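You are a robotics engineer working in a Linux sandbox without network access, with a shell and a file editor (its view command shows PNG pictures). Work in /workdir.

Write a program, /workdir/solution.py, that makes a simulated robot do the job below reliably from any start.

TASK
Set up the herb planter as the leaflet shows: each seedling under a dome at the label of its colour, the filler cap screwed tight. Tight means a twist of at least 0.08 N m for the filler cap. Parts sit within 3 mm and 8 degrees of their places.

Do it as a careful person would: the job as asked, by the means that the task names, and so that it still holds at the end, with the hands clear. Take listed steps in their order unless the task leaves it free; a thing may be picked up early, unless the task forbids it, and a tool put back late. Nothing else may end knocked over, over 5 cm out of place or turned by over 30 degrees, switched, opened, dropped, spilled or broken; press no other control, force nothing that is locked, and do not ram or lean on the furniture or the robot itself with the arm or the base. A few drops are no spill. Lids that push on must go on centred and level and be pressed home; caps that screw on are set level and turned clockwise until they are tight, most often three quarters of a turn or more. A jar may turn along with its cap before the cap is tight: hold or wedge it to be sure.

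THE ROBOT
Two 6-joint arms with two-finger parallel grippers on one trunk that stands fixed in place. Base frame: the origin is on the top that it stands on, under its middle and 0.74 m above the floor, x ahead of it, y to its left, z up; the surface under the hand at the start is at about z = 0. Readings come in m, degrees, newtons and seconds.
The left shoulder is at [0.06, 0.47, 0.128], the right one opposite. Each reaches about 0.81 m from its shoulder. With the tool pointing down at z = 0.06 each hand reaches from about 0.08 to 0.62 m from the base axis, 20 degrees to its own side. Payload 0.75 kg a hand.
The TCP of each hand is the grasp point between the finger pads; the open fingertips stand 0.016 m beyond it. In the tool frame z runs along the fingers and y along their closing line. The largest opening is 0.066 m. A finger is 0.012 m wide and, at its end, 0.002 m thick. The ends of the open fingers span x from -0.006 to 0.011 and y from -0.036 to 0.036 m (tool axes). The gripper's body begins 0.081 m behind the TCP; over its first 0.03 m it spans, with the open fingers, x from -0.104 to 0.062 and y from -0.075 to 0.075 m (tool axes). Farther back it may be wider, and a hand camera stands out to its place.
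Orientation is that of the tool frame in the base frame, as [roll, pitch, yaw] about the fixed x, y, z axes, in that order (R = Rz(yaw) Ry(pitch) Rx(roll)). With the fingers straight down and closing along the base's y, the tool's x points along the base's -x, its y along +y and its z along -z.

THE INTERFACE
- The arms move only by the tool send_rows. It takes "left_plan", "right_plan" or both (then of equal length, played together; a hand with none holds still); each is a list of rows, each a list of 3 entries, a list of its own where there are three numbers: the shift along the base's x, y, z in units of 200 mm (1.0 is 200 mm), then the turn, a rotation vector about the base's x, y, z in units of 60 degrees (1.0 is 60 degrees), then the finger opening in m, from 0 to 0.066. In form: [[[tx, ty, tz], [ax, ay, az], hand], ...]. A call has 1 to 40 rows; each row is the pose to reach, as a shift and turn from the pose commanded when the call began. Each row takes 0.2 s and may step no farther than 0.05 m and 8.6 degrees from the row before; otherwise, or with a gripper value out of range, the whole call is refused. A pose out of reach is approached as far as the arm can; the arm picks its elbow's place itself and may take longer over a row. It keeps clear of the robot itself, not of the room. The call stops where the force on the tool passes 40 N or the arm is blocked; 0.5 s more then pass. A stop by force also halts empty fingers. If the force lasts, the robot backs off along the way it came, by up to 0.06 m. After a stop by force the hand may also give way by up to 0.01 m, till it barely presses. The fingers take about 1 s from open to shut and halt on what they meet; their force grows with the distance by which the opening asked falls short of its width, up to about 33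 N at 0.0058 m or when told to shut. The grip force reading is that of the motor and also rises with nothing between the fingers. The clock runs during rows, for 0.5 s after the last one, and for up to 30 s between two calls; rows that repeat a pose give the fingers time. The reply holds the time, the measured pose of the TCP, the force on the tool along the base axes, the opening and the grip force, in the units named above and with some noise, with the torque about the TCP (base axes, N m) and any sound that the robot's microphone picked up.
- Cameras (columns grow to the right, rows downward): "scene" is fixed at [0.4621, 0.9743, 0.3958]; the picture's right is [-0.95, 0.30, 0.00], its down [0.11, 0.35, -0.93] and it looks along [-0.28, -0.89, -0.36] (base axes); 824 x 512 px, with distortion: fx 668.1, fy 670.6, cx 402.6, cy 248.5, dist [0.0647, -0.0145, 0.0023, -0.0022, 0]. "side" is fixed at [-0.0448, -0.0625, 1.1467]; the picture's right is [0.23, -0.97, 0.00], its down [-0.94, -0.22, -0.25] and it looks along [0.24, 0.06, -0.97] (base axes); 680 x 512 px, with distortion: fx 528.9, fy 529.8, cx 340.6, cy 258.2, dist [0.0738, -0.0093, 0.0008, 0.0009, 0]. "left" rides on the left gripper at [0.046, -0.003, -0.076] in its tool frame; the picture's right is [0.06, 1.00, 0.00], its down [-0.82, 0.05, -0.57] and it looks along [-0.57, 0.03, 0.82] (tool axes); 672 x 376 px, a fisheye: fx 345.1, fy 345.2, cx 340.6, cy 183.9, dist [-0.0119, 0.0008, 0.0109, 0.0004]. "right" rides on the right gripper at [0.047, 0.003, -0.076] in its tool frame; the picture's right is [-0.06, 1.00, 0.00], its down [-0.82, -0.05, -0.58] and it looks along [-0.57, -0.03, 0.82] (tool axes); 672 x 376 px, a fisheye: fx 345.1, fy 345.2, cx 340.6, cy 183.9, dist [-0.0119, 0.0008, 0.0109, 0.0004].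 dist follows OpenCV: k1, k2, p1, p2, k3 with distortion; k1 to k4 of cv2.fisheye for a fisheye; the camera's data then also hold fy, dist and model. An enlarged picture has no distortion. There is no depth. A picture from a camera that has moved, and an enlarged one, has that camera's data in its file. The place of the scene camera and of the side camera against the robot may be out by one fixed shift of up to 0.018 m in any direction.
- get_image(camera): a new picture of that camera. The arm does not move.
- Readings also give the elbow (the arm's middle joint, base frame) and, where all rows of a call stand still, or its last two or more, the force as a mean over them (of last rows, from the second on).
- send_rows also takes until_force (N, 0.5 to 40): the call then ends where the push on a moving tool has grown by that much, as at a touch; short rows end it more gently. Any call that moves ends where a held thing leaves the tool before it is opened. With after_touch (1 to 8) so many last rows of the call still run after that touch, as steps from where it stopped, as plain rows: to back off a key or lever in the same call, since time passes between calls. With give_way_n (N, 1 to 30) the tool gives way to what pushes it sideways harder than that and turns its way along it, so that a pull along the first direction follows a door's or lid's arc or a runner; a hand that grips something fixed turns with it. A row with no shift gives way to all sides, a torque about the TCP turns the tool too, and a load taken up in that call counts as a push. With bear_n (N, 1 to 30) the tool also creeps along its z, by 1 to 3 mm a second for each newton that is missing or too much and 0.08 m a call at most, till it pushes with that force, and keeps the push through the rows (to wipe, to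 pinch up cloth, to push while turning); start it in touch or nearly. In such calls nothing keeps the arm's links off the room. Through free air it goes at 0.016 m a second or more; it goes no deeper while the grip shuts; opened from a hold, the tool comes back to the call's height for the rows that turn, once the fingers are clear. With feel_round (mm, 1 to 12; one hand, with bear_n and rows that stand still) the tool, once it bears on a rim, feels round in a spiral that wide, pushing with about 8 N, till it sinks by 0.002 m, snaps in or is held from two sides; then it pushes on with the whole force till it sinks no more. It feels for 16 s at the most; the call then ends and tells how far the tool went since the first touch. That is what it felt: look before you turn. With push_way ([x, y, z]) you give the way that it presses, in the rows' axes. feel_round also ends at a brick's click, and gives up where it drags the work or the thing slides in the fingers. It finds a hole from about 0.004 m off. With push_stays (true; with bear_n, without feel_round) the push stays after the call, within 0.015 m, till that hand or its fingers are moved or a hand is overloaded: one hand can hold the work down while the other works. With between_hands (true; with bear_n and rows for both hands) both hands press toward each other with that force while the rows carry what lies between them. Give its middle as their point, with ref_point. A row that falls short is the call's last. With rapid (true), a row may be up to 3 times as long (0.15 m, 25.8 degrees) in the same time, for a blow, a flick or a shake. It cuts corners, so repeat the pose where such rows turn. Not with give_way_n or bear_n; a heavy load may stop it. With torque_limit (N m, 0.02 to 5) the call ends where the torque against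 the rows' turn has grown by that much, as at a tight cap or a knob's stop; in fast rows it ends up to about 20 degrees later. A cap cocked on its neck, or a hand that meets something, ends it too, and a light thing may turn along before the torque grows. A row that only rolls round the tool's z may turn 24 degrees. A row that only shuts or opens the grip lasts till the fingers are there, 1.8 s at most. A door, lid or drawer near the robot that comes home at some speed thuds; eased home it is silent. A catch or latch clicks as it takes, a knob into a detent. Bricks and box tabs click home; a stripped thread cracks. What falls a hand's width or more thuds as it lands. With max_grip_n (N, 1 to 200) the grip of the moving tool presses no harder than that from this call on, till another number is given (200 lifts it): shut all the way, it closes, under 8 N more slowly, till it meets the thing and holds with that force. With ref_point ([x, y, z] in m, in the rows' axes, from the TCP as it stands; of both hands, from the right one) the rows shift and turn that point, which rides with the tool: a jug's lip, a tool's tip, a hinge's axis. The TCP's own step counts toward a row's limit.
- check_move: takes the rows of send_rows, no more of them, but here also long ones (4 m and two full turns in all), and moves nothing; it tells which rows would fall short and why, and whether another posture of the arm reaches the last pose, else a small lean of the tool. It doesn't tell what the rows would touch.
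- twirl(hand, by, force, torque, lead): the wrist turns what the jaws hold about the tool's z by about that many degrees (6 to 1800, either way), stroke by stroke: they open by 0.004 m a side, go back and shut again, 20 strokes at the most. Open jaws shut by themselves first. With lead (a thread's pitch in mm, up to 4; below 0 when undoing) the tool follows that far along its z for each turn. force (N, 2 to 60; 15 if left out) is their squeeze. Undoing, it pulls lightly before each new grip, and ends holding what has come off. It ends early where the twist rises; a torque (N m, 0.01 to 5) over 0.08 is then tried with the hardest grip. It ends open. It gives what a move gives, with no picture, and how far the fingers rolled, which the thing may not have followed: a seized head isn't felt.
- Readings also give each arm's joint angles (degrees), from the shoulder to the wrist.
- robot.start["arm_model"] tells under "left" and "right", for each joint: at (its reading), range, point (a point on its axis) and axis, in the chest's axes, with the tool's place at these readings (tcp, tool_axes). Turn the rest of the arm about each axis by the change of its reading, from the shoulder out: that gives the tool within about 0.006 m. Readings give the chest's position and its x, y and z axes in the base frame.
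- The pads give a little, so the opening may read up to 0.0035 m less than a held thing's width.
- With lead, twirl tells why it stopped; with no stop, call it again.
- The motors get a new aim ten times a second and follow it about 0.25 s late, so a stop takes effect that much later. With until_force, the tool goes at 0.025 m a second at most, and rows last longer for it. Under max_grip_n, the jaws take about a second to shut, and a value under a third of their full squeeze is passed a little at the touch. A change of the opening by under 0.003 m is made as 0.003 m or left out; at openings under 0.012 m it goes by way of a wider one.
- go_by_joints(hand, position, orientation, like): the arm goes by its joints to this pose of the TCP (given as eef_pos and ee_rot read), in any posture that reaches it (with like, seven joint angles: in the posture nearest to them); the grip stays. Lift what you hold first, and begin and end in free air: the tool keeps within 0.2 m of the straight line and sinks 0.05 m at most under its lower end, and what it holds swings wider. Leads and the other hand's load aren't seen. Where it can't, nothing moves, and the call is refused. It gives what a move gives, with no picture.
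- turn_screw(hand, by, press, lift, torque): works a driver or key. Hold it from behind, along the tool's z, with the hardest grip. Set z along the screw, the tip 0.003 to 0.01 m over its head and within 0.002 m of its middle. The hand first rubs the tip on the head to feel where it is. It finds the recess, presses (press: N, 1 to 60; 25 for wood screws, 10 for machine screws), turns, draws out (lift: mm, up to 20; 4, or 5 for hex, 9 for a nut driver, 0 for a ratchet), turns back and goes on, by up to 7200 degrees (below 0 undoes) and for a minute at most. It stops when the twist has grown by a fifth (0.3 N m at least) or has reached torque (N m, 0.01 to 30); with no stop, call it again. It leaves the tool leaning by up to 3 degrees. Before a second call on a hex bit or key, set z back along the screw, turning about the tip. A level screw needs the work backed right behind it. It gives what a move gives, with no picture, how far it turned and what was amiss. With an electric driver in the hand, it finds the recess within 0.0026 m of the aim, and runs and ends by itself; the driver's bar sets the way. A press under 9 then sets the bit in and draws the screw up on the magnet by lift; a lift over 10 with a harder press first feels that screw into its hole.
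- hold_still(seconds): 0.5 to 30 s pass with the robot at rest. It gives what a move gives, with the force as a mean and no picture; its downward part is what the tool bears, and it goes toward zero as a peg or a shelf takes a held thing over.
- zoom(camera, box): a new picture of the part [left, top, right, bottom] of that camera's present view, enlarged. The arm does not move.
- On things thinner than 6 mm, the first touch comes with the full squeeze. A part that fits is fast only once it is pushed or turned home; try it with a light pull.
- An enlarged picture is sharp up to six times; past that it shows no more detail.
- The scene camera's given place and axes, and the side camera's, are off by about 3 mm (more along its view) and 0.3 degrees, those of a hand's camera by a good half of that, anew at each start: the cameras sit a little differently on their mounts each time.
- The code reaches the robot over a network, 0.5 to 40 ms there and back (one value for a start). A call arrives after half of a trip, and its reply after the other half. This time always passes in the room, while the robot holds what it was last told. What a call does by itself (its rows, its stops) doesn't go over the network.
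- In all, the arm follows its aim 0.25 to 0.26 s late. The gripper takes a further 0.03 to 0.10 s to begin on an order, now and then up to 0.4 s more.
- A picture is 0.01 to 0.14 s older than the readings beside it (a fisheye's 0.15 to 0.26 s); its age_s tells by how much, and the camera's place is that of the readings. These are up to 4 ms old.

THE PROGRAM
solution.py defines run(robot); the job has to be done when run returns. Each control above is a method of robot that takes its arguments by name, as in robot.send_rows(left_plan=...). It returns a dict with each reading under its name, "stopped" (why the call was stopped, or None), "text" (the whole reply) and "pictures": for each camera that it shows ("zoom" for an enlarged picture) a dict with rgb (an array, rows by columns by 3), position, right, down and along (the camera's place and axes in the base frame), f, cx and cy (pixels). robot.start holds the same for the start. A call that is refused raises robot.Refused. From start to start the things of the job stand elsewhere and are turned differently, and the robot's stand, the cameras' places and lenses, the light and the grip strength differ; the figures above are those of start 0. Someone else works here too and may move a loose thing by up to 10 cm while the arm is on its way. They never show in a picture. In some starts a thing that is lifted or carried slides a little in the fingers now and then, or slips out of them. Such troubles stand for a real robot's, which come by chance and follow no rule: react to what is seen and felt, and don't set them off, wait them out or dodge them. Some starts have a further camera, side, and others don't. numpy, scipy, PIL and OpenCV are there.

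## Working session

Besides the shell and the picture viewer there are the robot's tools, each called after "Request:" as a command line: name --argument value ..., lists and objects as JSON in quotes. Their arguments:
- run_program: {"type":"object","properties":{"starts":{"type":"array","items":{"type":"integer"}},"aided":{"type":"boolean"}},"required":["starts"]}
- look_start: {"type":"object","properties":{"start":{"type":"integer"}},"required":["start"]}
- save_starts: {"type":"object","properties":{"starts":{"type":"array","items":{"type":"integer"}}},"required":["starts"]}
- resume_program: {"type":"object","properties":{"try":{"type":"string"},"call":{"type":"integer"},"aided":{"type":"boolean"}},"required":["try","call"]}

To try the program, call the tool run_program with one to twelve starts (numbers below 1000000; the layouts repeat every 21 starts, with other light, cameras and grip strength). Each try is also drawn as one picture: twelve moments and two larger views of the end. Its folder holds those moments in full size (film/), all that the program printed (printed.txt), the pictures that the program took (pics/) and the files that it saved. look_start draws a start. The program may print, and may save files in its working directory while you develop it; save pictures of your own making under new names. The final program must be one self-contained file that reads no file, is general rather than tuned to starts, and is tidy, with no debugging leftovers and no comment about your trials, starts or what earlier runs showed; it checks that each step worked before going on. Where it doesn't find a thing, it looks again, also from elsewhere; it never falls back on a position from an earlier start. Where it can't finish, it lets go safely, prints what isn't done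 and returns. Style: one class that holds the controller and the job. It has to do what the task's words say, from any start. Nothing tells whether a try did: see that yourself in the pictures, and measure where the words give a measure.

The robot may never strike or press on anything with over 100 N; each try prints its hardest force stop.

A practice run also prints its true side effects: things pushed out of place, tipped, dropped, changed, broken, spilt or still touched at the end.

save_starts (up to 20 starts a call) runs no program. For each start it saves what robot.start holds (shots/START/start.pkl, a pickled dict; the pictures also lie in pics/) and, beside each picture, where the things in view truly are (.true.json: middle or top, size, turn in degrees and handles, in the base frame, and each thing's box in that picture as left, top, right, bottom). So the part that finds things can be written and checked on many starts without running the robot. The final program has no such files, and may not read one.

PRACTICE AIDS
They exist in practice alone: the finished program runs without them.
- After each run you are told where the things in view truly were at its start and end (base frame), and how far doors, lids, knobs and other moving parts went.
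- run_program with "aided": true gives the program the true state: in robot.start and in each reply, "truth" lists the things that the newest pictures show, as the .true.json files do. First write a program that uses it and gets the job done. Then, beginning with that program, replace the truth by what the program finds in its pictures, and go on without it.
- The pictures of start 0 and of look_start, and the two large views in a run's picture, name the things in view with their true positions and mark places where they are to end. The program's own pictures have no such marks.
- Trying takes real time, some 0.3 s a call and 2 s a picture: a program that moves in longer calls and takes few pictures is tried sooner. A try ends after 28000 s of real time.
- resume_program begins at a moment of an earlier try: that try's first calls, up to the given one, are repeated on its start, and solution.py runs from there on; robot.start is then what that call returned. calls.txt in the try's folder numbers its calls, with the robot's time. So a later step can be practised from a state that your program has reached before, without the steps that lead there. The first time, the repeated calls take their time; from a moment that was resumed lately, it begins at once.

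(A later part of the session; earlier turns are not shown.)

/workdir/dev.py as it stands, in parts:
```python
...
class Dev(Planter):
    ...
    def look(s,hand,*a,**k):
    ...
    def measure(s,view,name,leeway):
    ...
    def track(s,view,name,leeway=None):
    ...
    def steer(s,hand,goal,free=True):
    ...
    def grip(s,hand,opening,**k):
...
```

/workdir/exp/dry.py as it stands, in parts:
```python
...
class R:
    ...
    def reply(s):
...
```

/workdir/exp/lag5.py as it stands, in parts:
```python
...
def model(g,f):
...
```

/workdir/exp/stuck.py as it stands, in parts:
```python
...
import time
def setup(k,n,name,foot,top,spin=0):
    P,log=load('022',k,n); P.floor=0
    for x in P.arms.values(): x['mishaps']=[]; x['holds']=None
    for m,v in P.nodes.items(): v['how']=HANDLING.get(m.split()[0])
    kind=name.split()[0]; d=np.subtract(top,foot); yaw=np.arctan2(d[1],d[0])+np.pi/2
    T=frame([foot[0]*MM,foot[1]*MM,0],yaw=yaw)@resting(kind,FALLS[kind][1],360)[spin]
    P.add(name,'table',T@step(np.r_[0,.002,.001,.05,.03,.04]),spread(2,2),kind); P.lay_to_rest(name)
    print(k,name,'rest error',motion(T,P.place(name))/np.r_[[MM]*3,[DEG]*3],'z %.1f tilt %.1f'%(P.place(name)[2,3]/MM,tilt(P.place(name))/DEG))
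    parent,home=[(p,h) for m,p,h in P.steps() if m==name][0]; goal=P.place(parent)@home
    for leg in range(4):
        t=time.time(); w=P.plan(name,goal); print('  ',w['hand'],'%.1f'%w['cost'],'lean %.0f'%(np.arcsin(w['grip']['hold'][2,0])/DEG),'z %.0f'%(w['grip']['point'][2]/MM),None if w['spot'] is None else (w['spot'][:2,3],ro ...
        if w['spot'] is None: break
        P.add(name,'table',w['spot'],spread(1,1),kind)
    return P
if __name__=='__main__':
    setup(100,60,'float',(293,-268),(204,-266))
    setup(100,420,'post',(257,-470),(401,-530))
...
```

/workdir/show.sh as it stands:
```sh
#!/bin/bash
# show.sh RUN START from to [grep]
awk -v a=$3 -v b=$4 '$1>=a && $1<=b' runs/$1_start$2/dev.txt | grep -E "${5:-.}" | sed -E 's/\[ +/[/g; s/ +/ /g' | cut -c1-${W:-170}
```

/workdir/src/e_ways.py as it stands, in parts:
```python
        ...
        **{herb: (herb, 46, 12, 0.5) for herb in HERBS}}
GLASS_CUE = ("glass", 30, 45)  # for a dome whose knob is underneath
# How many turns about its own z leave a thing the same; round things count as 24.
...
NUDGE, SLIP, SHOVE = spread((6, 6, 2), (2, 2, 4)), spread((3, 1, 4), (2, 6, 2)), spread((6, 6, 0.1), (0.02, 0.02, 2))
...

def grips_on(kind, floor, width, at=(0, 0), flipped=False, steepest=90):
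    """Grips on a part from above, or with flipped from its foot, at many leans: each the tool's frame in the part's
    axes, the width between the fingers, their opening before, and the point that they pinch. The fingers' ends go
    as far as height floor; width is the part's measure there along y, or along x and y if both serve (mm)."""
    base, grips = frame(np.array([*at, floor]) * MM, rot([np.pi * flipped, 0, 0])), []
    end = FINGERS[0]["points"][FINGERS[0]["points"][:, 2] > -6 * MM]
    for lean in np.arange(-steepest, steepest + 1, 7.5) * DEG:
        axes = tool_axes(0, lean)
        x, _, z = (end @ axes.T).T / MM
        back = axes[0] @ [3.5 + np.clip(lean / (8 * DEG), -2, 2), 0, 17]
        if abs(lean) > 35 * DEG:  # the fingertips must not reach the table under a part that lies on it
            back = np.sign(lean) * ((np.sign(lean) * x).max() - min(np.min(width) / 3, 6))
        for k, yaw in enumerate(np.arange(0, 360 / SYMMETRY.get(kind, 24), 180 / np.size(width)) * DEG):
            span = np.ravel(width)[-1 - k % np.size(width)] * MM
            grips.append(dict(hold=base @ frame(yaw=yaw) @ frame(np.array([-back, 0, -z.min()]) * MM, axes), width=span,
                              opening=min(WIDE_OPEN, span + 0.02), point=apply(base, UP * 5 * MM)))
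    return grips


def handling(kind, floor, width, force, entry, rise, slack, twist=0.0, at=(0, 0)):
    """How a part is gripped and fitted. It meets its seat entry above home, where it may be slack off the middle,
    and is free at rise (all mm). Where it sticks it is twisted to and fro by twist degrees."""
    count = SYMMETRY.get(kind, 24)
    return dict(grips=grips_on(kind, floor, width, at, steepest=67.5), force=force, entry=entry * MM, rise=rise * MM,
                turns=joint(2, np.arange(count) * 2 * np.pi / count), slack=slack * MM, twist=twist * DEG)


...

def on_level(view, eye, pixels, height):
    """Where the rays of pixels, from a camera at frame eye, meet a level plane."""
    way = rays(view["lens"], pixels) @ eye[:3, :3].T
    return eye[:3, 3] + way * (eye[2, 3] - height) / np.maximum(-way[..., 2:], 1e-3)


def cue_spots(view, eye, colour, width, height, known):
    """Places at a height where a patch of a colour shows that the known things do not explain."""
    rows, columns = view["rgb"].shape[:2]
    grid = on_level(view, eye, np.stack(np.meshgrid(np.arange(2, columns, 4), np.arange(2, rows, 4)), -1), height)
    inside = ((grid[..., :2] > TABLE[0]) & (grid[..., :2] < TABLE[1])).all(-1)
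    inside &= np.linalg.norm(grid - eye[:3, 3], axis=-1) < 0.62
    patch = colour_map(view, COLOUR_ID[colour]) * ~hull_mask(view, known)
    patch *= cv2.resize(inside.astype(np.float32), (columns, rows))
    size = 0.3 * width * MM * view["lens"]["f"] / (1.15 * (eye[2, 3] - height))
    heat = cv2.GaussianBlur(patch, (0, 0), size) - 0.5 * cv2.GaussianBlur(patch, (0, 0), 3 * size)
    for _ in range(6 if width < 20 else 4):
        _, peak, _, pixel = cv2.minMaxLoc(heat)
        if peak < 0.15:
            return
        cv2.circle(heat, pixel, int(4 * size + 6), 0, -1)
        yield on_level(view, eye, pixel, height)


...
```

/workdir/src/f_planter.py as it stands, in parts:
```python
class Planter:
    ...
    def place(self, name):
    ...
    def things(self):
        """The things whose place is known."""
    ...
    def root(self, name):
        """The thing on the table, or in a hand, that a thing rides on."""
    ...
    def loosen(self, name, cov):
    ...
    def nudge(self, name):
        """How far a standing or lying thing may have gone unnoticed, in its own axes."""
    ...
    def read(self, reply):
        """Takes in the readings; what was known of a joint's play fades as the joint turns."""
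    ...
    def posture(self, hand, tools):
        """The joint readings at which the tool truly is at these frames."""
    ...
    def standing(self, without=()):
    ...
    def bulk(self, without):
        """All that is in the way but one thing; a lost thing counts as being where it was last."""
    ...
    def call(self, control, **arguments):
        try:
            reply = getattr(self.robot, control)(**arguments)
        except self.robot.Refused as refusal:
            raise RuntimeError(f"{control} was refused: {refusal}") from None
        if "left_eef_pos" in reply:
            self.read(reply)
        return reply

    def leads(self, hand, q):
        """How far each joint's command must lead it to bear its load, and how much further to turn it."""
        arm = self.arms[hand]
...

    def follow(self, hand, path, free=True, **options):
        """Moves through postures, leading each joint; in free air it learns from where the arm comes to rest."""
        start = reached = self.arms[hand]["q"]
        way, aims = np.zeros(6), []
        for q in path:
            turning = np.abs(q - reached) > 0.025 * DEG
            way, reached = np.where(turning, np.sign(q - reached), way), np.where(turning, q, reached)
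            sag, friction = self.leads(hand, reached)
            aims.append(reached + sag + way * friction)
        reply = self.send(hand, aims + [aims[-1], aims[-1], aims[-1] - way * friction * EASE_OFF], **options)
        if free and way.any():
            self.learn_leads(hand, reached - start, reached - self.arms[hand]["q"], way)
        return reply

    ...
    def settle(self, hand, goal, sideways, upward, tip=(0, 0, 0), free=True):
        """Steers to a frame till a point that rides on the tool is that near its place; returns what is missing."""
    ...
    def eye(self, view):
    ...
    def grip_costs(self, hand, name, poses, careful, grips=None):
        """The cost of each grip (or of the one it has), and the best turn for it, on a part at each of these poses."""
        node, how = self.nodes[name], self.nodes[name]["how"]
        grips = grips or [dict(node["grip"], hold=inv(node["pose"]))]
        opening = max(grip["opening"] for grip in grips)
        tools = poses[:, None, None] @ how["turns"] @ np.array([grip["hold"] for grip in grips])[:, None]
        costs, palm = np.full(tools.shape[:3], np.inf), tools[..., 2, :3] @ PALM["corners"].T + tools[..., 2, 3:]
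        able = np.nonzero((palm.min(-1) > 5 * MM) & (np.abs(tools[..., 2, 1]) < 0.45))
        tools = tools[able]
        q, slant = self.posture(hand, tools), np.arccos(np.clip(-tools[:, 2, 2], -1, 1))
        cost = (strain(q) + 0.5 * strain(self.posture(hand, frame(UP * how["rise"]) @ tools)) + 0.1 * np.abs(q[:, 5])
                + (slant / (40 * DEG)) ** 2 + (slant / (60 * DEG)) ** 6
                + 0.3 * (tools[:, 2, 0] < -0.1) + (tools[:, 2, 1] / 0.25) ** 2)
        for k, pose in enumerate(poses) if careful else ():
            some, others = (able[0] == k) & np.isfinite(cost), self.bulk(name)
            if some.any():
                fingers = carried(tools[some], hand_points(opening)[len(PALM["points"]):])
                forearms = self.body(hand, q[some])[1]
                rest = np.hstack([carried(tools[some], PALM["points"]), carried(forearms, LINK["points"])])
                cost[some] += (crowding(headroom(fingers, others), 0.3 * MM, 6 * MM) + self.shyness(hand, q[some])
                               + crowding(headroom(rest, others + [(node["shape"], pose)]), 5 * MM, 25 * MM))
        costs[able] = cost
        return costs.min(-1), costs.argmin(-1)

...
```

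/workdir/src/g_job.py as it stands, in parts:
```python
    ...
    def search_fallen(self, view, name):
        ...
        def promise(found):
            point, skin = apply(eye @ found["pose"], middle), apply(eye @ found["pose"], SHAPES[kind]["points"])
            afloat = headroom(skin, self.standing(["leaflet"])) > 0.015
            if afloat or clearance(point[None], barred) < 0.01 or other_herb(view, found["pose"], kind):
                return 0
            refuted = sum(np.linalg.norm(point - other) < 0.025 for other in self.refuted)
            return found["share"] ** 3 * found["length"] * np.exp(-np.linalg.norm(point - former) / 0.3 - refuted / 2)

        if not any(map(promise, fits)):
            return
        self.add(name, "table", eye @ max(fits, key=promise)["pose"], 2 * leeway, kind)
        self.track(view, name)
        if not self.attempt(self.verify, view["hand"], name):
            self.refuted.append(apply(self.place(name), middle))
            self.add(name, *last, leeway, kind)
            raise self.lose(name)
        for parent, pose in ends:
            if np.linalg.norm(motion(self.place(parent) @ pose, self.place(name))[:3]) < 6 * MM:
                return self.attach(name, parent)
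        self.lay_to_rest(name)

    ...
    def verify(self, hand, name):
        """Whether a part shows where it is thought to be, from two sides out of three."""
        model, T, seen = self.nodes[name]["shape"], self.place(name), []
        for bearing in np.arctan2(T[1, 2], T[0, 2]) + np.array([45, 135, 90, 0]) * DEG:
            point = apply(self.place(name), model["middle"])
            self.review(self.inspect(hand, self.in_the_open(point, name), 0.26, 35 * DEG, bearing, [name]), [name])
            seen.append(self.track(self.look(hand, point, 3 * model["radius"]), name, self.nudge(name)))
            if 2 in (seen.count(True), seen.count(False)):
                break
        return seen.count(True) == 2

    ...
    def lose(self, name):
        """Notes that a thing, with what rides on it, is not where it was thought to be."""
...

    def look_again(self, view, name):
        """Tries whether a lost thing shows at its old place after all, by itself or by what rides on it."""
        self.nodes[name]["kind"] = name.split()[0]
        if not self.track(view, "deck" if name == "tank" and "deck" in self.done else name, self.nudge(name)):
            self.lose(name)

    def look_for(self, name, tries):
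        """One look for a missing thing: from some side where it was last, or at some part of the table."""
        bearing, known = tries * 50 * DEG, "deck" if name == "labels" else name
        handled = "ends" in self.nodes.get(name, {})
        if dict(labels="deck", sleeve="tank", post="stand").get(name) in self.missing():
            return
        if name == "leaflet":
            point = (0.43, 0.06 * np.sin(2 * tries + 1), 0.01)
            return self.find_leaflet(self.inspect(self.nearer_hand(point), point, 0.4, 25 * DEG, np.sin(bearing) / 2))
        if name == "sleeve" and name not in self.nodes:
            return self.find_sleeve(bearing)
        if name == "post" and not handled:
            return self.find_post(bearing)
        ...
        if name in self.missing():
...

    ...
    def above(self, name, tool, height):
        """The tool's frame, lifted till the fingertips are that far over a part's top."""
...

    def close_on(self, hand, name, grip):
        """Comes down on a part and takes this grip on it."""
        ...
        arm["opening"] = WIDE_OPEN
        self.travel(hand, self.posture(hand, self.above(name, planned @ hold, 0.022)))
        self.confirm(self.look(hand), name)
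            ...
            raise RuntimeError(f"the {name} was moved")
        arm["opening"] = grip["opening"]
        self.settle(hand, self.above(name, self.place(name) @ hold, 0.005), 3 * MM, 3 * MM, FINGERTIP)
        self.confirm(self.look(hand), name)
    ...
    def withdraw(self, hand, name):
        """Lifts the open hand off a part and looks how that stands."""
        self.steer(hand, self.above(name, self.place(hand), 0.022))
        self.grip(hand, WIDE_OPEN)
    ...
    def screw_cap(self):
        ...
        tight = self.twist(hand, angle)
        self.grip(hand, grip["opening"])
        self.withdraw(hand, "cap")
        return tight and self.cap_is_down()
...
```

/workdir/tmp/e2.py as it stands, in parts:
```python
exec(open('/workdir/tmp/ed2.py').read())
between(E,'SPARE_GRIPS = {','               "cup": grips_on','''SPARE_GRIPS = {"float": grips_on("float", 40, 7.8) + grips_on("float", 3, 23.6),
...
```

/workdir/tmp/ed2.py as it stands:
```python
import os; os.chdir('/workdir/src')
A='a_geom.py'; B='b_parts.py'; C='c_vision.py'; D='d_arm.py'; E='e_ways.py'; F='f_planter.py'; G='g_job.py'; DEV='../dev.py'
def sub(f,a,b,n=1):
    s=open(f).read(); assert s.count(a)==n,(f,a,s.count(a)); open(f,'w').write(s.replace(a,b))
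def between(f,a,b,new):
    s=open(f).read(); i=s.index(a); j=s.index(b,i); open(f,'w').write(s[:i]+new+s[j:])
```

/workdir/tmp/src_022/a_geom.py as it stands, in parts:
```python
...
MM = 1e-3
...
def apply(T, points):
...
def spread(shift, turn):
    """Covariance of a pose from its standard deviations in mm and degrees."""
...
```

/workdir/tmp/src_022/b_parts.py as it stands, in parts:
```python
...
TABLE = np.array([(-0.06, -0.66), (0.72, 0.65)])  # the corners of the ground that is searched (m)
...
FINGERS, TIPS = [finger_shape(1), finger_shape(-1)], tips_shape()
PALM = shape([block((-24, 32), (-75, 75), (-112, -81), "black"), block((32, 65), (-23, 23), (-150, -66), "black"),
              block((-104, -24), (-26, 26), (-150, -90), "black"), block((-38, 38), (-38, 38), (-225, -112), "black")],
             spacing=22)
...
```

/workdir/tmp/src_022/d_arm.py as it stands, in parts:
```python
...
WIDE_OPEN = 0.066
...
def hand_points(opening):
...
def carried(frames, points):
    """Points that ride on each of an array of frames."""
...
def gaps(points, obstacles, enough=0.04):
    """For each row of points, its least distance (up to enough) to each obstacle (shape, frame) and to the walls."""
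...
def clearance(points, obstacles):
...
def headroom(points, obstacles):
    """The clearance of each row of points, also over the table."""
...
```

View /workdir/tmp/m.jpg

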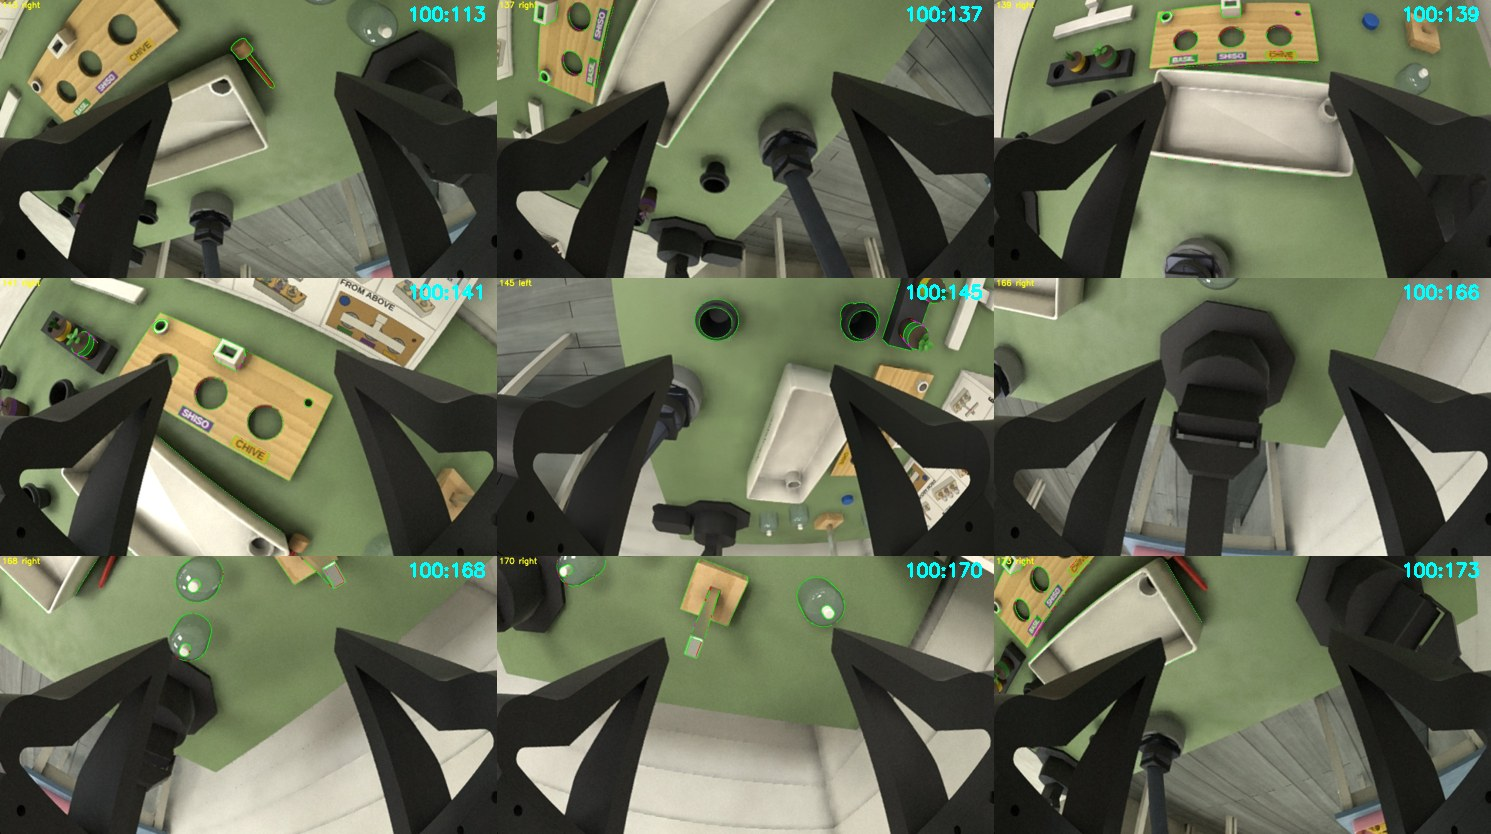

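```bash
cd /workdir; cat > tmp/e3.py <<'EOF'
exec(open('/workdir/tmp/ed2.py').read())
between(E,'def grips_on(','    base, grips =','''def grips_on(kind, floor, width, at=(0, 0), flipped=False, spare=True):
    """Grips on a part from above, or with flipped from its foot, at many leans: each the tool's frame in the part's
    axes, the width between the fingers, their opening before, and the point that they pinch. The fingers' ends go
    as far as height floor; width is the part's measure there along y, or along x and y if both serve (mm). A spare
    grip may lean further, and opens less."""
    steepest, margin = (90, 12 * MM) if spare else (67.5, 20 * MM)
''')
sub(E,'span + 0.02)','span + margin)')
sub(E,'at, steepest=67.5)','at, spare=False)')
sub(E,'''GLASS_CUE = ''','''PROOF = {"post": 0.88}  # a bare bar fits many straight edges, so more of it must show if it may lie anywhere
GLASS_CUE = ''')
sub(F,'''        opening = max(grip["opening"] for grip in grips)
''','''        openings = np.array([grip["opening"] for grip in grips])
''')
sub(F,'(np.abs(tools[..., 2, 1]) < 0.45)','(np.abs(tools[..., 2, 1]) < 0.55)')
sub(F,'''                fingers = carried(tools[some], hand_points(opening)[len(PALM["points"]):])
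''','''                gape = tools[some, None, :3, 1] * openings[able[1][some], None, None] / 2
                fingers = np.hstack([carried(tools[some], finger["points"]) + side * gape
                                     for finger, side in zip(FINGERS, (1, -1))])
''')
sub(G,'''            afloat = headroom(skin, self.standing(["leaflet"])) > 0.015
            if afloat or''','''            astray = headroom(skin, self.standing(["leaflet"])) > 0.015 or not on_table(skin).all()
            if astray or''')
sub(E,'''    inside = ((grid[..., :2] > TABLE[0]) & (grid[..., :2] < TABLE[1])).all(-1)
    inside &= np.linalg.norm(grid - eye[:3, 3], axis=-1) < 0.62
''','''    inside = on_table(grid) & (np.linalg.norm(grid - eye[:3, 3], axis=-1) < 0.62)
''')
sub(E,'''def on_level(''','''def on_table(points):
    return ((points[..., :2] > TABLE[0]) & (points[..., :2] < TABLE[1])).all(-1)


def on_level(''')
sub(G,'''        """Whether a part shows where it is thought to be, from two sides out of three."""''','''        """Whether a part shows well where it is thought to be from two sides, before it fails to from two."""''')
sub(G,'''            seen.append(self.track(self.look(hand, point, 3 * model["radius"]), name, self.nudge(name)))
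''','''            view = self.look(hand, point, 3 * model["radius"])
            found = self.track(view, name, self.nudge(name)) and self.measure(view, name, spread(0.4, 0.3))
            seen.append(found and (found["share"] > PROOF.get(name, 0) or None))
''')
sub(G,'''            self.lose(name)
            raise RuntimeError(f"no way''','''            self.lose(name)
            self.searches.pop(name, None)
            raise RuntimeError(f"no way''')
EOF
python3 tmp/e3.py; sed -i "s/    setup(100,60,'float',(293,-268),(204,-266))/    P=setup(100,60,'float',(293,-268),(204,-266)); P=setup(100,60,'float',(278,-269),(189,-266),away='dome 1')/; s/def setup(k,n,name,foot,top,spin=0):/def setup(k,n,name,foot,top,spin=0,away=None):/; s/^    kind=name.split()\[0\]; d=/    if away: P.nodes[away]['pose']=frame([.55,-.45,0])\n&/" exp/stuck.py; python3 exp/stuck.py; grep -n 'TABLE' src/*.py
```

```text
100 float rest error [ 0.    0.19  1.22  0.07  1.43 -0.11] z 14.1 tilt 96.9
   left inf lean 68 z 74 None 4s
100 float rest error [ 0.    0.19  1.22  0.07  1.43 -0.11] z 14.1 tilt 96.9
   right 8.4 lean -90 z 45 (array([ 0.11, -0.21]), 97) 12s
   right 4.6 lean 45 z 45 None 5s
100 post rest error [0.   0.04 1.   0.06 1.72 0.05] z 6.0 tilt 90.1
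   right 4.4 lean -52 z 65 None 13s
102 post rest error [-0.    0.04  1.    0.06  1.72  0.05] z 6.0 tilt 90.1
   right 4.2 lean 52 z 65 None 11s
105 yellow rest error [-0.   -0.05  0.7   0.06  2.    0.33] z 13.3 tilt 81.9
   left inf lean 68 z 51 None 2s
src/b_parts.py:22:TABLE = np.array([(-0.06, -0.66), (0.72, 0.65)])  # the corners of the ground that is searched (m)
src/c_vision.py:3:TABLE_RGB = np.array([96.6, 110.0, 75.2])
src/c_vision.py:4:COLOUR_TABLE = np.array(list(COLOURS.values()), np.float32)
src/c_vision.py:13:    return TABLE_RGB / np.median(pixels[table], axis=0) if table.mean() > 0.08 else None
src/c_vision.py:19:    red, blue, red_spread, blue_spread, dark, bright = np.moveaxis(COLOUR_TABLE[colour], -1, 0)
src/e_ways.py:101:    return ((points[..., :2] > TABLE[0]) & (points[..., :2] < TABLE[1])).all(-1)
```

```bash
cd /workdir; cat > tmp/e4.py <<'EOF'
exec(open('/workdir/tmp/ed2.py').read())
sub(G,'not on_table(skin).all()','not on_table(point)')
EOF
python3 tmp/e4.py; python3 build.py dev && python3 exp/smoke.py | tail -1 && python3 exp/dry.py 3 | tail -2
python3 build.py dev '{"float":0.5,"deck":0.25,"cap":0.3,"cup":0.13,"green":0.13,"purple":0.13,"yellow":0.13,"dome":0.13,"post":0.4,"hood":0.3}' runs/022_start100/state_0044.pkl runs/022_start100/state_0415.pkl runs/022_start102/state_0402.pkl runs/022_start99/state_0423.pkl until=one; ls runs/022_start99/state_* | tail -2
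```

```text
2280 lines
255 [420.85 573.6   19.96] 82.76583945857709 99.83739055235034 [([0.417, 0.578, 0.019], 82)] 4.8s
The planter is set up.
calls 415 real 30
2280 lines
runs/022_start99/state_0401.pkl
runs/022_start99/state_0423.pkl
```

Request:
resume_program --try "022_start100" --call 44 --aided true

```text
start 100: the program ran to its end; ended at 637 s after 104 calls; force stops 11, the hardest at 62 N; side effects: hp tank is still touched; picture: runs/027_start100/film.png
truly, at the start (base frame, m): planter tank middle [0.226, -0.092, 0.035], turned -99.0 degrees; level float middle [0.38, -0.319, 0.045], turned -91.0 degrees; planter deck middle [0.404, -0.066, 0.021], turned -91.0 degrees; planting cup middle [0.077, 0.139, 0.024], turned -36.0 degrees; basil seedling middle [0.363, 0.161, 0.044], turned -92.0 degrees; seedling dome middle [0.219, -0.303, 0.035], turned -90.0 degrees; planting cup middle [0.271, 0.159, 0.024], turned -7.0 degrees; shiso seedling middle [0.184, 0.286, 0.04], turned -133.0 degrees; seedling dome middle [0.299, -0.395, 0.035], turned -91.0 degrees; planting cup middle [0.208, 0.388, 0.024], turned -83.0 degrees; chive seedling middle [0.365, 0.236, 0.044], turned -22.0 degrees; seedling dome middle [0.217, -0.438, 0.035], turned 70.0 degrees; lamp post middle [0.416, -0.468, 0.084], turned -102.0 degrees; lamp hood middle [0.515, 0.259, 0.015], turned -90.0 degrees; filler cap middle [0.435, -0.343, 0.008], turned -133.0 degrees; seedling holder middle [0.365, 0.236, 0.012], turned -92.0 degrees
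truly, at the end (base frame, m): planter tank middle [0.224, -0.112, 0.035], turned -98.0 degrees; level float middle [0.221, -0.296, 0.009], turned 69.0 degrees; planter deck middle [0.404, -0.066, 0.021], turned -91.0 degrees; planting cup middle [0.077, 0.139, 0.024], turned -36.0 degrees; basil seedling middle [0.363, 0.161, 0.044], turned -92.0 degrees; seedling dome middle [0.56, -0.447, 0.035], turned -135.0 degrees; planting cup middle [0.271, 0.159, 0.024], turned -7.0 degrees; shiso seedling middle [0.184, 0.286, 0.04], turned -133.0 degrees; seedling dome middle [0.299, -0.395, 0.035], turned -91.0 degrees; planting cup middle [0.208, 0.388, 0.024], turned -83.0 degrees; chive seedling middle [0.365, 0.236, 0.044], turned -22.0 degrees; seedling dome middle [0.217, -0.438, 0.035], turned 70.0 degrees; lamp post middle [0.416, -0.468, 0.084], turned -102.0 degrees; lamp hood middle [0.515, 0.259, 0.015], turned -90.0 degrees; filler cap middle [0.435, -0.343, 0.008], turned -133.0 degrees; post holder middle [0.416, -0.468, 0.014], turned -102.0 degrees
sabotage
no way to bring the float to its place
the right arm was stopped: stopped in row 5 (right hand): the force on the tool passed its limit at 54 N (the readings are from after the stop); the commanded pose is now the measured one
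the float is not where it was
the right arm was stopped: stopped in row 21 (right hand): the force on the tool passed its limit at 47 N (the readings are from after the stop); the commanded pose is now the measured one
the right arm was stopped: stopped in row 5 (right hand): the force on the tool passed its limit at 56 N (the readings are from after the stop); the commanded pose is now the measured one
the right arm was stopped: stopped in row 21 (right hand): the force on the tool passed its limit at 60 N (the readings are from after the stop); the commanded pose is now the measured one
the right arm was stopped: stopped in row 5 (right hand): the force on the tool passed its limit at 48 N (the readings are from after the stop); the commanded pose is now the measured one
the right arm was stopped: stopped in row 23 (right hand): the force on the tool passed its limit at 49 N (the readings are from after the stop); the commanded pose is now the measured one
the right arm was stopped: stopped in row 21 (right hand): the force on the tool passed its limit at 62 N (the readings are from after the stop); the commanded pose is now the measured one
the right arm was stopped: stopped in row 5 (right hand): the force on the tool passed its limit at 46 N (the readings are from after the stop); the commanded pose is now the measured one
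the right arm was stopped: stopped in row 29 (right hand): the force on the tool passed its limit at 46 N (the readings are from after the stop); the commanded pose is now the measured one
the right arm was stopped: stopped in row 22 (right hand): the force on the tool passed its limit at 55 N (the readings are from after the stop); the commanded pose is now the measured one
the right arm was stopped: stopped in row 22 (right hand): the force on the tool passed its limit at 60 N (the readings are from after the stop); the commanded pose is now the measured one
calls 148 real 383
```

Request:
resume_program --try "022_start102" --call 402 --aided true

```text
start 102: the program ran to its end; ended at 1359 s after 95 calls; force stops 0; side effects: none; picture: runs/028_start102/film.png
truly, at the start (base frame, m): planter tank middle [0.23, -0.057, 0.035], turned 87.0 degrees; level float middle [0.366, -0.37, 0.045], turned 85.0 degrees; planter deck middle [0.429, -0.061, 0.021], turned -93.0 degrees; planting cup middle [0.07, 0.181, 0.024], turned 74.0 degrees; basil seedling middle [0.361, 0.17, 0.044], turned -90.0 degrees; seedling dome middle [0.067, -0.264, 0.035], turned -23.0 degrees; planting cup middle [0.205, 0.15, 0.024], turned -89.0 degrees; shiso seedling middle [0.27, 0.307, 0.04], turned -101.0 degrees; seedling dome middle [0.237, -0.428, 0.035], turned -16.0 degrees; planting cup middle [0.346, 0.423, 0.024], turned -145.0 degrees; chive seedling middle [0.361, 0.245, 0.044], turned -20.0 degrees; seedling dome middle [0.199, -0.601, 0.035], turned 67.0 degrees; lamp post middle [0.385, -0.469, 0.084], turned -67.0 degrees; lamp hood middle [0.459, 0.265, 0.015], turned -90.0 degrees; filler cap middle [0.18, -0.253, 0.008], turned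 -22.0 degrees; seedling holder middle [0.361, 0.245, 0.012], turned -90.0 degrees
truly, at the end (base frame, m): planter tank middle [0.23, -0.057, 0.035], turned 87.0 degrees; level float middle [0.199, 0.07, 0.053], turned -96.0 degrees; planter deck middle [0.231, -0.056, 0.085], turned 87.0 degrees; planting cup middle [0.248, 0.028, 0.066], turned 102.0 degrees; basil seedling middle [0.237, -0.141, 0.086], turned 11.0 degrees; seedling dome middle [0.248, 0.029, 0.116], turned 109.0 degrees; planting cup middle [0.243, -0.057, 0.066], turned 117.0 degrees; shiso seedling middle [0.244, -0.057, 0.086], turned 15.0 degrees; seedling dome middle [0.244, -0.057, 0.116], turned 42.0 degrees; planting cup middle [0.238, -0.141, 0.066], turned 24.0 degrees; chive seedling middle [0.249, 0.027, 0.086], turned -50.0 degrees; seedling dome middle [0.238, -0.142, 0.116], turned 167.0 degrees; lamp post middle [0.187, -0.053, 0.159], turned 87.0 degrees; lamp hood middle [0.459, 0.265, 0.015], turned -90.0 degrees; filler cap middle [0.182, -0.179, 0.086], turned 170.0 degrees; seedling holder middle [0.361, 0.245, 0.012], turned -90.0 degrees
sabotage
the post is not where it was
the fingers met something at the post
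calls 497 real 283
```

```bash
cd /workdir; W=200 ./show.sh 027 100 93 125 'look|steer|travel|grip|FOUND|TROUBLE|PLAN|DONE| float | tank ' | cut -c1-175 | head -60; ls runs/027_start100/v | tr '\n' ' '
```

```text
 93 295 93 grip right 0.0660 width 65.5
 94 295 95 look right tcp [564.20 -450.19 106.91]
 94 295 95 TROUBLE no way to bring the float to its place
 96 308 100 travel right miss [-0.17 -0.12 0.25 -0.10 0.07 0.18] q [35.99 -0.79 85.64 3.15 100.54 -144.21]
 97 308 102 look right tcp [326.62 -263.19 258.33]
 97 308 108 float True sh 0.87 len 44 shown 1.00 chi 0.0 d [0.02 -0.94 0.47] [-0.12 -0.01 -0.00] err [0.66 -1.54 -1.37] tilt 96.4/97
 98 322 112 travel right miss [0.14 -0.15 -0.00 0.02 0.03 0.20] q [52.59 -37.57 122.22 -0.62 92.11 7.25]
 99 322 114 look right tcp [168.06 -329.99 233.11]
 99 322 114 tank True sh 1.00 len 80 shown 0.55 chi 0.8 d [0.28 -0.28 0.13] [-0.13 0.13 0.06] err [1.97 -1.94 0.03] tilt 0.0/0 yaw -0.0
 100 322 117 look right zoom tcp [168.08 -329.88 233.16]
 100 322 118 float True sh 0.90 len 162 shown 1.00 chi 4.7 d [0.31 1.58 -0.25] [-4.70 1.24 -0.01] err [1.24 -1.87 1.28] tilt 95.0/97
 101 329 120 travel right miss [0.17 -0.11 0.13 -0.11 -0.13 -0.03] q [27.93 -14.87 104.68 5.04 93.20 -106.99]
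 102 329 122 look right tcp [292.14 -327.47 236.81]
 102 329 122 tank True sh 0.99 len 94 shown 0.63 chi 1.8 d [0.03 0.44 0.30] [-0.22 0.10 0.02] err [1.94 -1.91 0.02] tilt 0.0/0 yaw -0.0
 103 329 124 look right zoom tcp [292.05 -327.44 237.01]
 103 329 124 float True sh 0.93 len 156 shown 1.00 chi 4.8 d [0.67 0.15 0.21] [1.43 -0.37 0.00] err [1.21 -2.03 0.71] tilt 96.3/97
 103 329 124 FOUND fallen float [272.39 -266.80 14.24] err [1.18 -1.92 0.15] tilt 96.6/97
 103 329 132 PLAN float right lean -90 w 8 z 45 cost 8.6 ([0.11, -0.21], 97)
 104 345 138 travel right miss [-0.34 -0.10 0.13 0.10 0.02 -0.05] q [47.19 -18.60 144.78 8.75 40.30 -140.29]
 105 345 139 look right tcp [216.61 -269.47 64.16]
 105 345 140 float True sh 0.96 len 83 shown 0.57 chi 5.0 d [-0.39 1.39 -1.15] [-0.08 -0.04 -0.11] err [1.18 -1.86 0.18] tilt 96.6/97
 105 345 140 tank True sh 1.00 len 41 shown 0.16 chi 1.1 d [-0.13 -0.00 0.18] [-0.03 -0.08 -0.08] err [1.84 -1.96 -0.01] tilt 0.0/0 yaw -0.0
 106 347 141 TROUBLE the right arm was stopped: stopped in row 5 (right hand): the force on the tool passed its limit at 54 N (the readings are from after the stop); the comma
 107 349 142 steer right touch miss [1.00 0.09 -3.23] rot [-0.21 -0.17 0.51] z 99.0
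 107 349 153 PLAN float right lean 90 w 8 z 45 cost 9.0 ([0.5, -0.33], 97)
 109 375 163 travel right miss [0.08 0.44 0.24 -0.19 -0.79 0.41] q [45.79 -18.58 143.94 9.46 41.31 38.05]
 110 375 164 look right tcp [221.54 -270.74 67.57]
 110 375 165 float True sh 0.92 len 115 shown 0.88 chi 603.0 d [9.87 0.49 1.81] [-4.51 -4.06 0.36] err [-0.31 -2.38 2.59] tilt 94.1/97
 110 375 165 tank True sh 0.65 len 20 shown 0.12 chi 6.2 d [1.00 0.25 -0.03] [0.03 -0.14 0.18] err [2.95 5.95 0.01] tilt 0.1/0 yaw -0.0
 111 377 166 steer right free miss [-2.83 -5.44 -4.76] rot [1.24 0.58 -0.49] z 48.2
 112 379 167 steer right free miss [-2.61 -4.47 -4.26] rot [1.04 0.72 -0.65] z 48.2
 113 380 168 steer right free miss [-2.61 -4.38 -4.05] rot [0.94 0.70 -0.56] z 48.2
 114 381 169 steer right free miss [-1.75 -3.12 -3.79] rot [0.85 0.22 -0.28] z 48.2
 115 381 170 look right tcp [222.55 -273.31 52.03]
 115 381 171 float False sh 0.00 len 0 shown 0.65 chi 0.0 d [-0.00 0.00 -0.00] [0.00 0.00 -0.00] err [5.53 22.90 2.49] tilt 94.1/97
 115 381 171 TROUBLE the float is not where it was
 116 384 172 steer right touch miss [1.26 2.13 0.71] rot [-0.65 -0.38 0.60] z 92.0
 118 395 176 travel right miss [-0.18 -0.20 -0.44 0.14 0.08 0.42] q [74.89 -29.02 112.36 -4.97 97.51 73.46]
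 119 395 177 look right tcp [128.27 -275.79 257.33]
 119 395 186 float True sh 0.98 len 48 shown 1.00 chi 0.1 d [-0.41 -2.82 -1.66] [1.83 -0.12 0.00] err [6.42 -3.55 -12.07] tilt 95.2/97
 120 408 190 travel right miss [-0.13 0.33 0.13 0.01 -0.34 0.15] q [48.76 -27.53 115.15 2.84 97.94 33.48]
 121 408 191 look right tcp [181.54 -314.69 236.79]
 121 408 192 tank True sh 0.70 len 59 shown 0.39 chi 19.3 d [-1.14 0.65 -0.22] [-0.38 0.08 0.40] err [5.01 26.97 0.01] tilt 0.0/0 yaw -1.0
 122 408 194 look right zoom tcp [181.32 -314.67 237.11]
 122 408 194 float True sh 0.97 len 187 shown 1.00 chi 8.2 d [0.76 13.96 5.13] [1.54 -0.91 -0.00] err [0.67 -1.46 0.08] tilt 96.5/97
 123 415 197 travel right miss [0.54 -0.08 0.03 -0.14 -0.12 0.62] q [20.02 -28.59 116.19 5.32 93.55 -84.98]
 124 415 198 look right tcp [247.13 -382.78 235.18]
 124 415 198 tank False sh 0.33 len 49 shown 1.00 chi 5.2 d [-0.18 0.74 0.38] [0.13 0.11 0.37] err [5.04 26.95 0.00] tilt 0.0/0 yaw -1.0
 125 415 200 look right zoom tcp [247.16 -382.82 235.22]
 125 415 200 float True sh 0.99 len 169 shown 1.00 chi 3.1 d [0.79 0.85 0.18] [0.17 0.07 0.01] err [0.40 -1.64 0.44] tilt 96.7/97
 125 415 200 FOUND fallen float [261.70 -315.92 14.18] err [0.49 -1.58 -0.03] tilt 96.7/97
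 125 415 209 PLAN float right lean -90 w 24 z 8 cost 6.7 ([0.11, -0.21], 97)
0047.jpg 0051.jpg 0053.jpg 0054.jpg 0056.jpg 0058.jpg 0069.jpg 0071.jpg 0072.jpg 0074.jpg 0075.jpg 0077.jpg 0079.jpg 0085.jpg 0087.jpg 0094.jpg 0097.jpg 0099.jpg 0100.jpg 0102.jpg 0103.jpg 0105.jpg 0110.jpg 0115.jpg 0119.jpg 0121.jpg 0122.jpg 0124.jpg 0125.jpg 0132.jpg 0141.jpg 
```

```bash
cd /workdir; python3 pv.py 2 0.5 027:100:105 027:100:110; python3 exp/raw.py 027 100 103 107 right tank float | cut -c1-260; ls runs/027_start100/film | tr '\n' ' '
```

```text
103 [('planter tank', [0.226, -0.092, 0.035], -99.0, 0), ('level float', [0.227, -0.265, 0.009], -89.0, 97)]
104 t345 ['r'] 32 p [ 216.2 -272.6   61.4] F [1.1 2.4 2. ] q [  47.  -18.  145.    9.   40. -140.] w65.5 
105 [('planter tank', [0.226, -0.092, 0.035], -99.0, 0), ('level float', [0.227, -0.265, 0.009], -89.0, 97)]
106 t347 ['r'] 6 p [ 218.4 -264.6   56.5] F [ 2.3  4.5 -9.3] q [  47.  -18.  146.   11.   36. -142.] w46.0 stopped in row 5 (right hand):
107 t349 ['r'] 9 p [ 217.3 -264.6   99.4] F [ 1.3  0.8 -1.9] q [  48.  -24.  141.    9.   47. -139.] w19.5 
00_161s.png 01_185s.png 02_208s.png 03_233s.png 04_260s.png 05_295s.png 06_345s.png 07_393s.png 08_440s.png 09_507s.png 10_581s.png 11_637s.png 
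```

View /workdir/runs/027_start100/film.png

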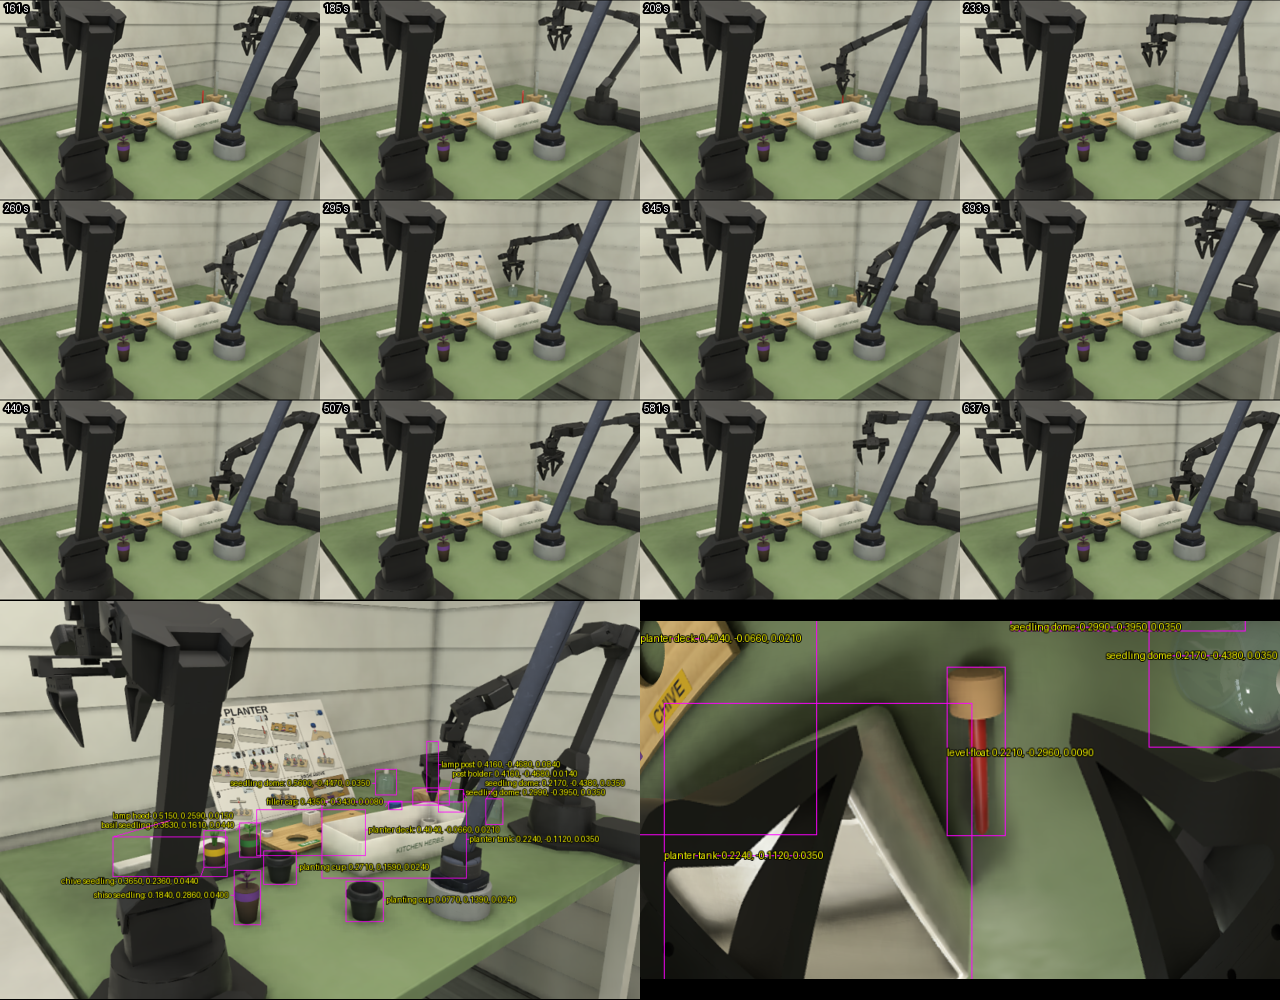

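```bash
cd /workdir; cat > tmp/e5.py <<'EOF'
exec(open('/workdir/tmp/ed2.py').read())
sub(G,'''    def close_on(self, hand, name, grip):''','''    def well_above(self, name, tool, opening):
        """The tool's frame, lifted off a part till the fingers can go between this opening and their widest."""
        tools = np.array([self.above(name, tool, height) for height in np.arange(0.022, 0.12, 0.008)])
        swept = np.vstack([hand_points(width) for width in np.linspace(opening, WIDE_OPEN, 4)])
        return tools[np.minimum(clearance(carried(tools, swept), self.bulk(name)), 4 * MM).argmax()]

    def close_on(self, hand, name, grip):''')
sub(G,'self.posture(hand, self.above(name, planned @ hold, 0.022)))','self.posture(hand, self.well_above(name, planned @ hold, grip["opening"])))')
sub(G,'''        arm["opening"] = grip["opening"]
        self.settle(''','''        self.grip(hand, grip["opening"])
        self.settle(''')
sub(G,'self.steer(hand, self.above(name, self.place(hand), 0.022))','self.steer(hand, self.well_above(name, self.place(hand), self.arms[hand]["opening"]))')
between(G,'''    def look_again(self''','''    def look_for(''','''    def look_again(self, view, name):
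        """Tries whether a lost thing shows near its old place after all, by itself or by what rides on it."""
        self.nodes[name]["kind"] = name.split()[0]
        self.loosen(name, 6 * SHOVE)
        if not self.track(view, "deck" if name == "tank" and "deck" in self.done else name):
            self.lose(name)

''')
sub(F,'''                    return reply
                raise RuntimeError(f"the {hand} arm was stopped''','''                    return reply
                if "force" in str(reply["stopped"]):
                    self.bumped(hand)
                raise RuntimeError(f"the {hand} arm was stopped''')
sub(F,'''    def follow(self, hand, path''','''    def bumped(self, hand):
        """Notes that the things near a hand may have been shoved, so that they are found anew."""
        points = apply(self.place(hand), hand_points(self.arms[hand]["width"]))
        near = {self.root(name) for name, gap in zip(self.things(), gaps(points, self.standing())) if gap < 0.035}
        self.gone |= near - {"leaflet", self.arms[hand]["holds"]}

    def follow(self, hand, path''')
EOF
python3 tmp/e5.py; sed -n '/^def rough_fit/,/^def match/p' src/c_vision.py; python3 build.py dev && python3 exp/smoke.py | tail -1 && python3 exp/dry.py 3 | tail -2
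python3 build.py dev '{"float":0.5,"deck":0.25,"cap":0.3,"cup":0.13,"green":0.13,"purple":0.13,"yellow":0.13,"dome":0.13,"post":0.4,"hood":0.3}' runs/022_start100/state_0044.pkl runs/022_start100/state_0415.pkl runs/022_start102/state_0402.pkl runs/022_start99/state_0423.pkl until=one
```

```text
def rough_fit(view, edges, pose, cov):
    """The motion within cov that best lays the edges on their colours, by a search that narrows."""
    rng = np.random.default_rng(0)
    outline = np.flatnonzero(edges["inner"] != edges["outer"])
    if len(outline) < 8:
        return np.zeros(6)
    pick = rng.choice(outline, 100, p=edges["weight"][outline] / edges["weight"][outline].sum())
    uv, J = linearise(view["lens"], pose, edges["P"][pick])
    values, axes = np.linalg.eigh(cov)
    root = axes * np.sqrt(np.maximum(values, 0))
    J = J @ root
    reach, size = np.sqrt((J ** 2).sum((1, 2)).mean()), np.sqrt(uv.var(0).sum())
    best, scale = np.zeros(6), 1.2
    while reach * scale > 1.5 * view["blur"]:
        draws = best + rng.standard_normal((int(np.clip(60 * reach * scale, 300, 1500)), 6)) * scale
        draws[0] = best
        at = uv + (draws @ J.reshape(-1, 6).T).reshape(len(draws), -1, 2)
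        gap = np.clip(reach * scale / 4, 1.5, max(1.5, size / 5))
        score = outline_score(view, at, edges["normal"][pick], edges["inner"][pick], gap) - 0.5 * (draws ** 2).sum(1)
        best, scale = draws[score.argmax()], scale * 0.55
    return root @ best


def match_edges(view, edges, uv, reach):
2295 lines
255 [420.85 573.6   19.96] 82.76583945857709 99.83739055235034 [([0.417, 0.578, 0.019], 82)] 3.6s
The planter is set up.
calls 432 real 25
2295 lines
```

Request:
resume_program --try "022_start100" --call 44 --aided true

```text
start 100: the program ran to its end; ended at 461 s after 110 calls; force stops 0; side effects: none; picture: runs/029_start100/film.png
truly, at the start (base frame, m): planter tank middle [0.226, -0.092, 0.035], turned -99.0 degrees; level float middle [0.38, -0.319, 0.045], turned -91.0 degrees; planter deck middle [0.404, -0.066, 0.021], turned -91.0 degrees; planting cup middle [0.077, 0.139, 0.024], turned -36.0 degrees; basil seedling middle [0.363, 0.161, 0.044], turned -92.0 degrees; seedling dome middle [0.219, -0.303, 0.035], turned -90.0 degrees; planting cup middle [0.271, 0.159, 0.024], turned -7.0 degrees; shiso seedling middle [0.184, 0.286, 0.04], turned -133.0 degrees; seedling dome middle [0.299, -0.395, 0.035], turned -91.0 degrees; planting cup middle [0.208, 0.388, 0.024], turned -83.0 degrees; chive seedling middle [0.365, 0.236, 0.044], turned -22.0 degrees; seedling dome middle [0.217, -0.438, 0.035], turned 70.0 degrees; lamp post middle [0.416, -0.468, 0.084], turned -102.0 degrees; lamp hood middle [0.515, 0.259, 0.015], turned -90.0 degrees; filler cap middle [0.435, -0.343, 0.008], turned -133.0 degrees; seedling holder middle [0.365, 0.236, 0.012], turned -92.0 degrees
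truly, at the end (base frame, m): planter tank middle [0.226, -0.092, 0.035], turned -99.0 degrees; level float middle [0.246, -0.221, 0.053], turned 30.0 degrees; planter deck middle [0.404, -0.066, 0.021], turned -91.0 degrees; planting cup middle [0.077, 0.139, 0.024], turned -36.0 degrees; basil seedling middle [0.363, 0.161, 0.044], turned -92.0 degrees; seedling dome middle [0.559, -0.444, 0.035], turned -135.0 degrees; planting cup middle [0.271, 0.159, 0.024], turned -7.0 degrees; shiso seedling middle [0.184, 0.286, 0.04], turned -133.0 degrees; seedling dome middle [0.299, -0.395, 0.035], turned -91.0 degrees; planting cup middle [0.208, 0.388, 0.024], turned -83.0 degrees; chive seedling middle [0.365, 0.236, 0.044], turned -22.0 degrees; seedling dome middle [0.217, -0.438, 0.035], turned 70.0 degrees; lamp post middle [0.416, -0.468, 0.084], turned -102.0 degrees; lamp hood middle [0.515, 0.259, 0.015], turned -90.0 degrees; filler cap middle [0.435, -0.343, 0.008], turned -133.0 degrees; post holder middle [0.416, -0.468, 0.014], turned -102.0 degrees
sabotage
no way to bring the float to its place
the right arm was stopped: out of reach
calls 154 real 219
```

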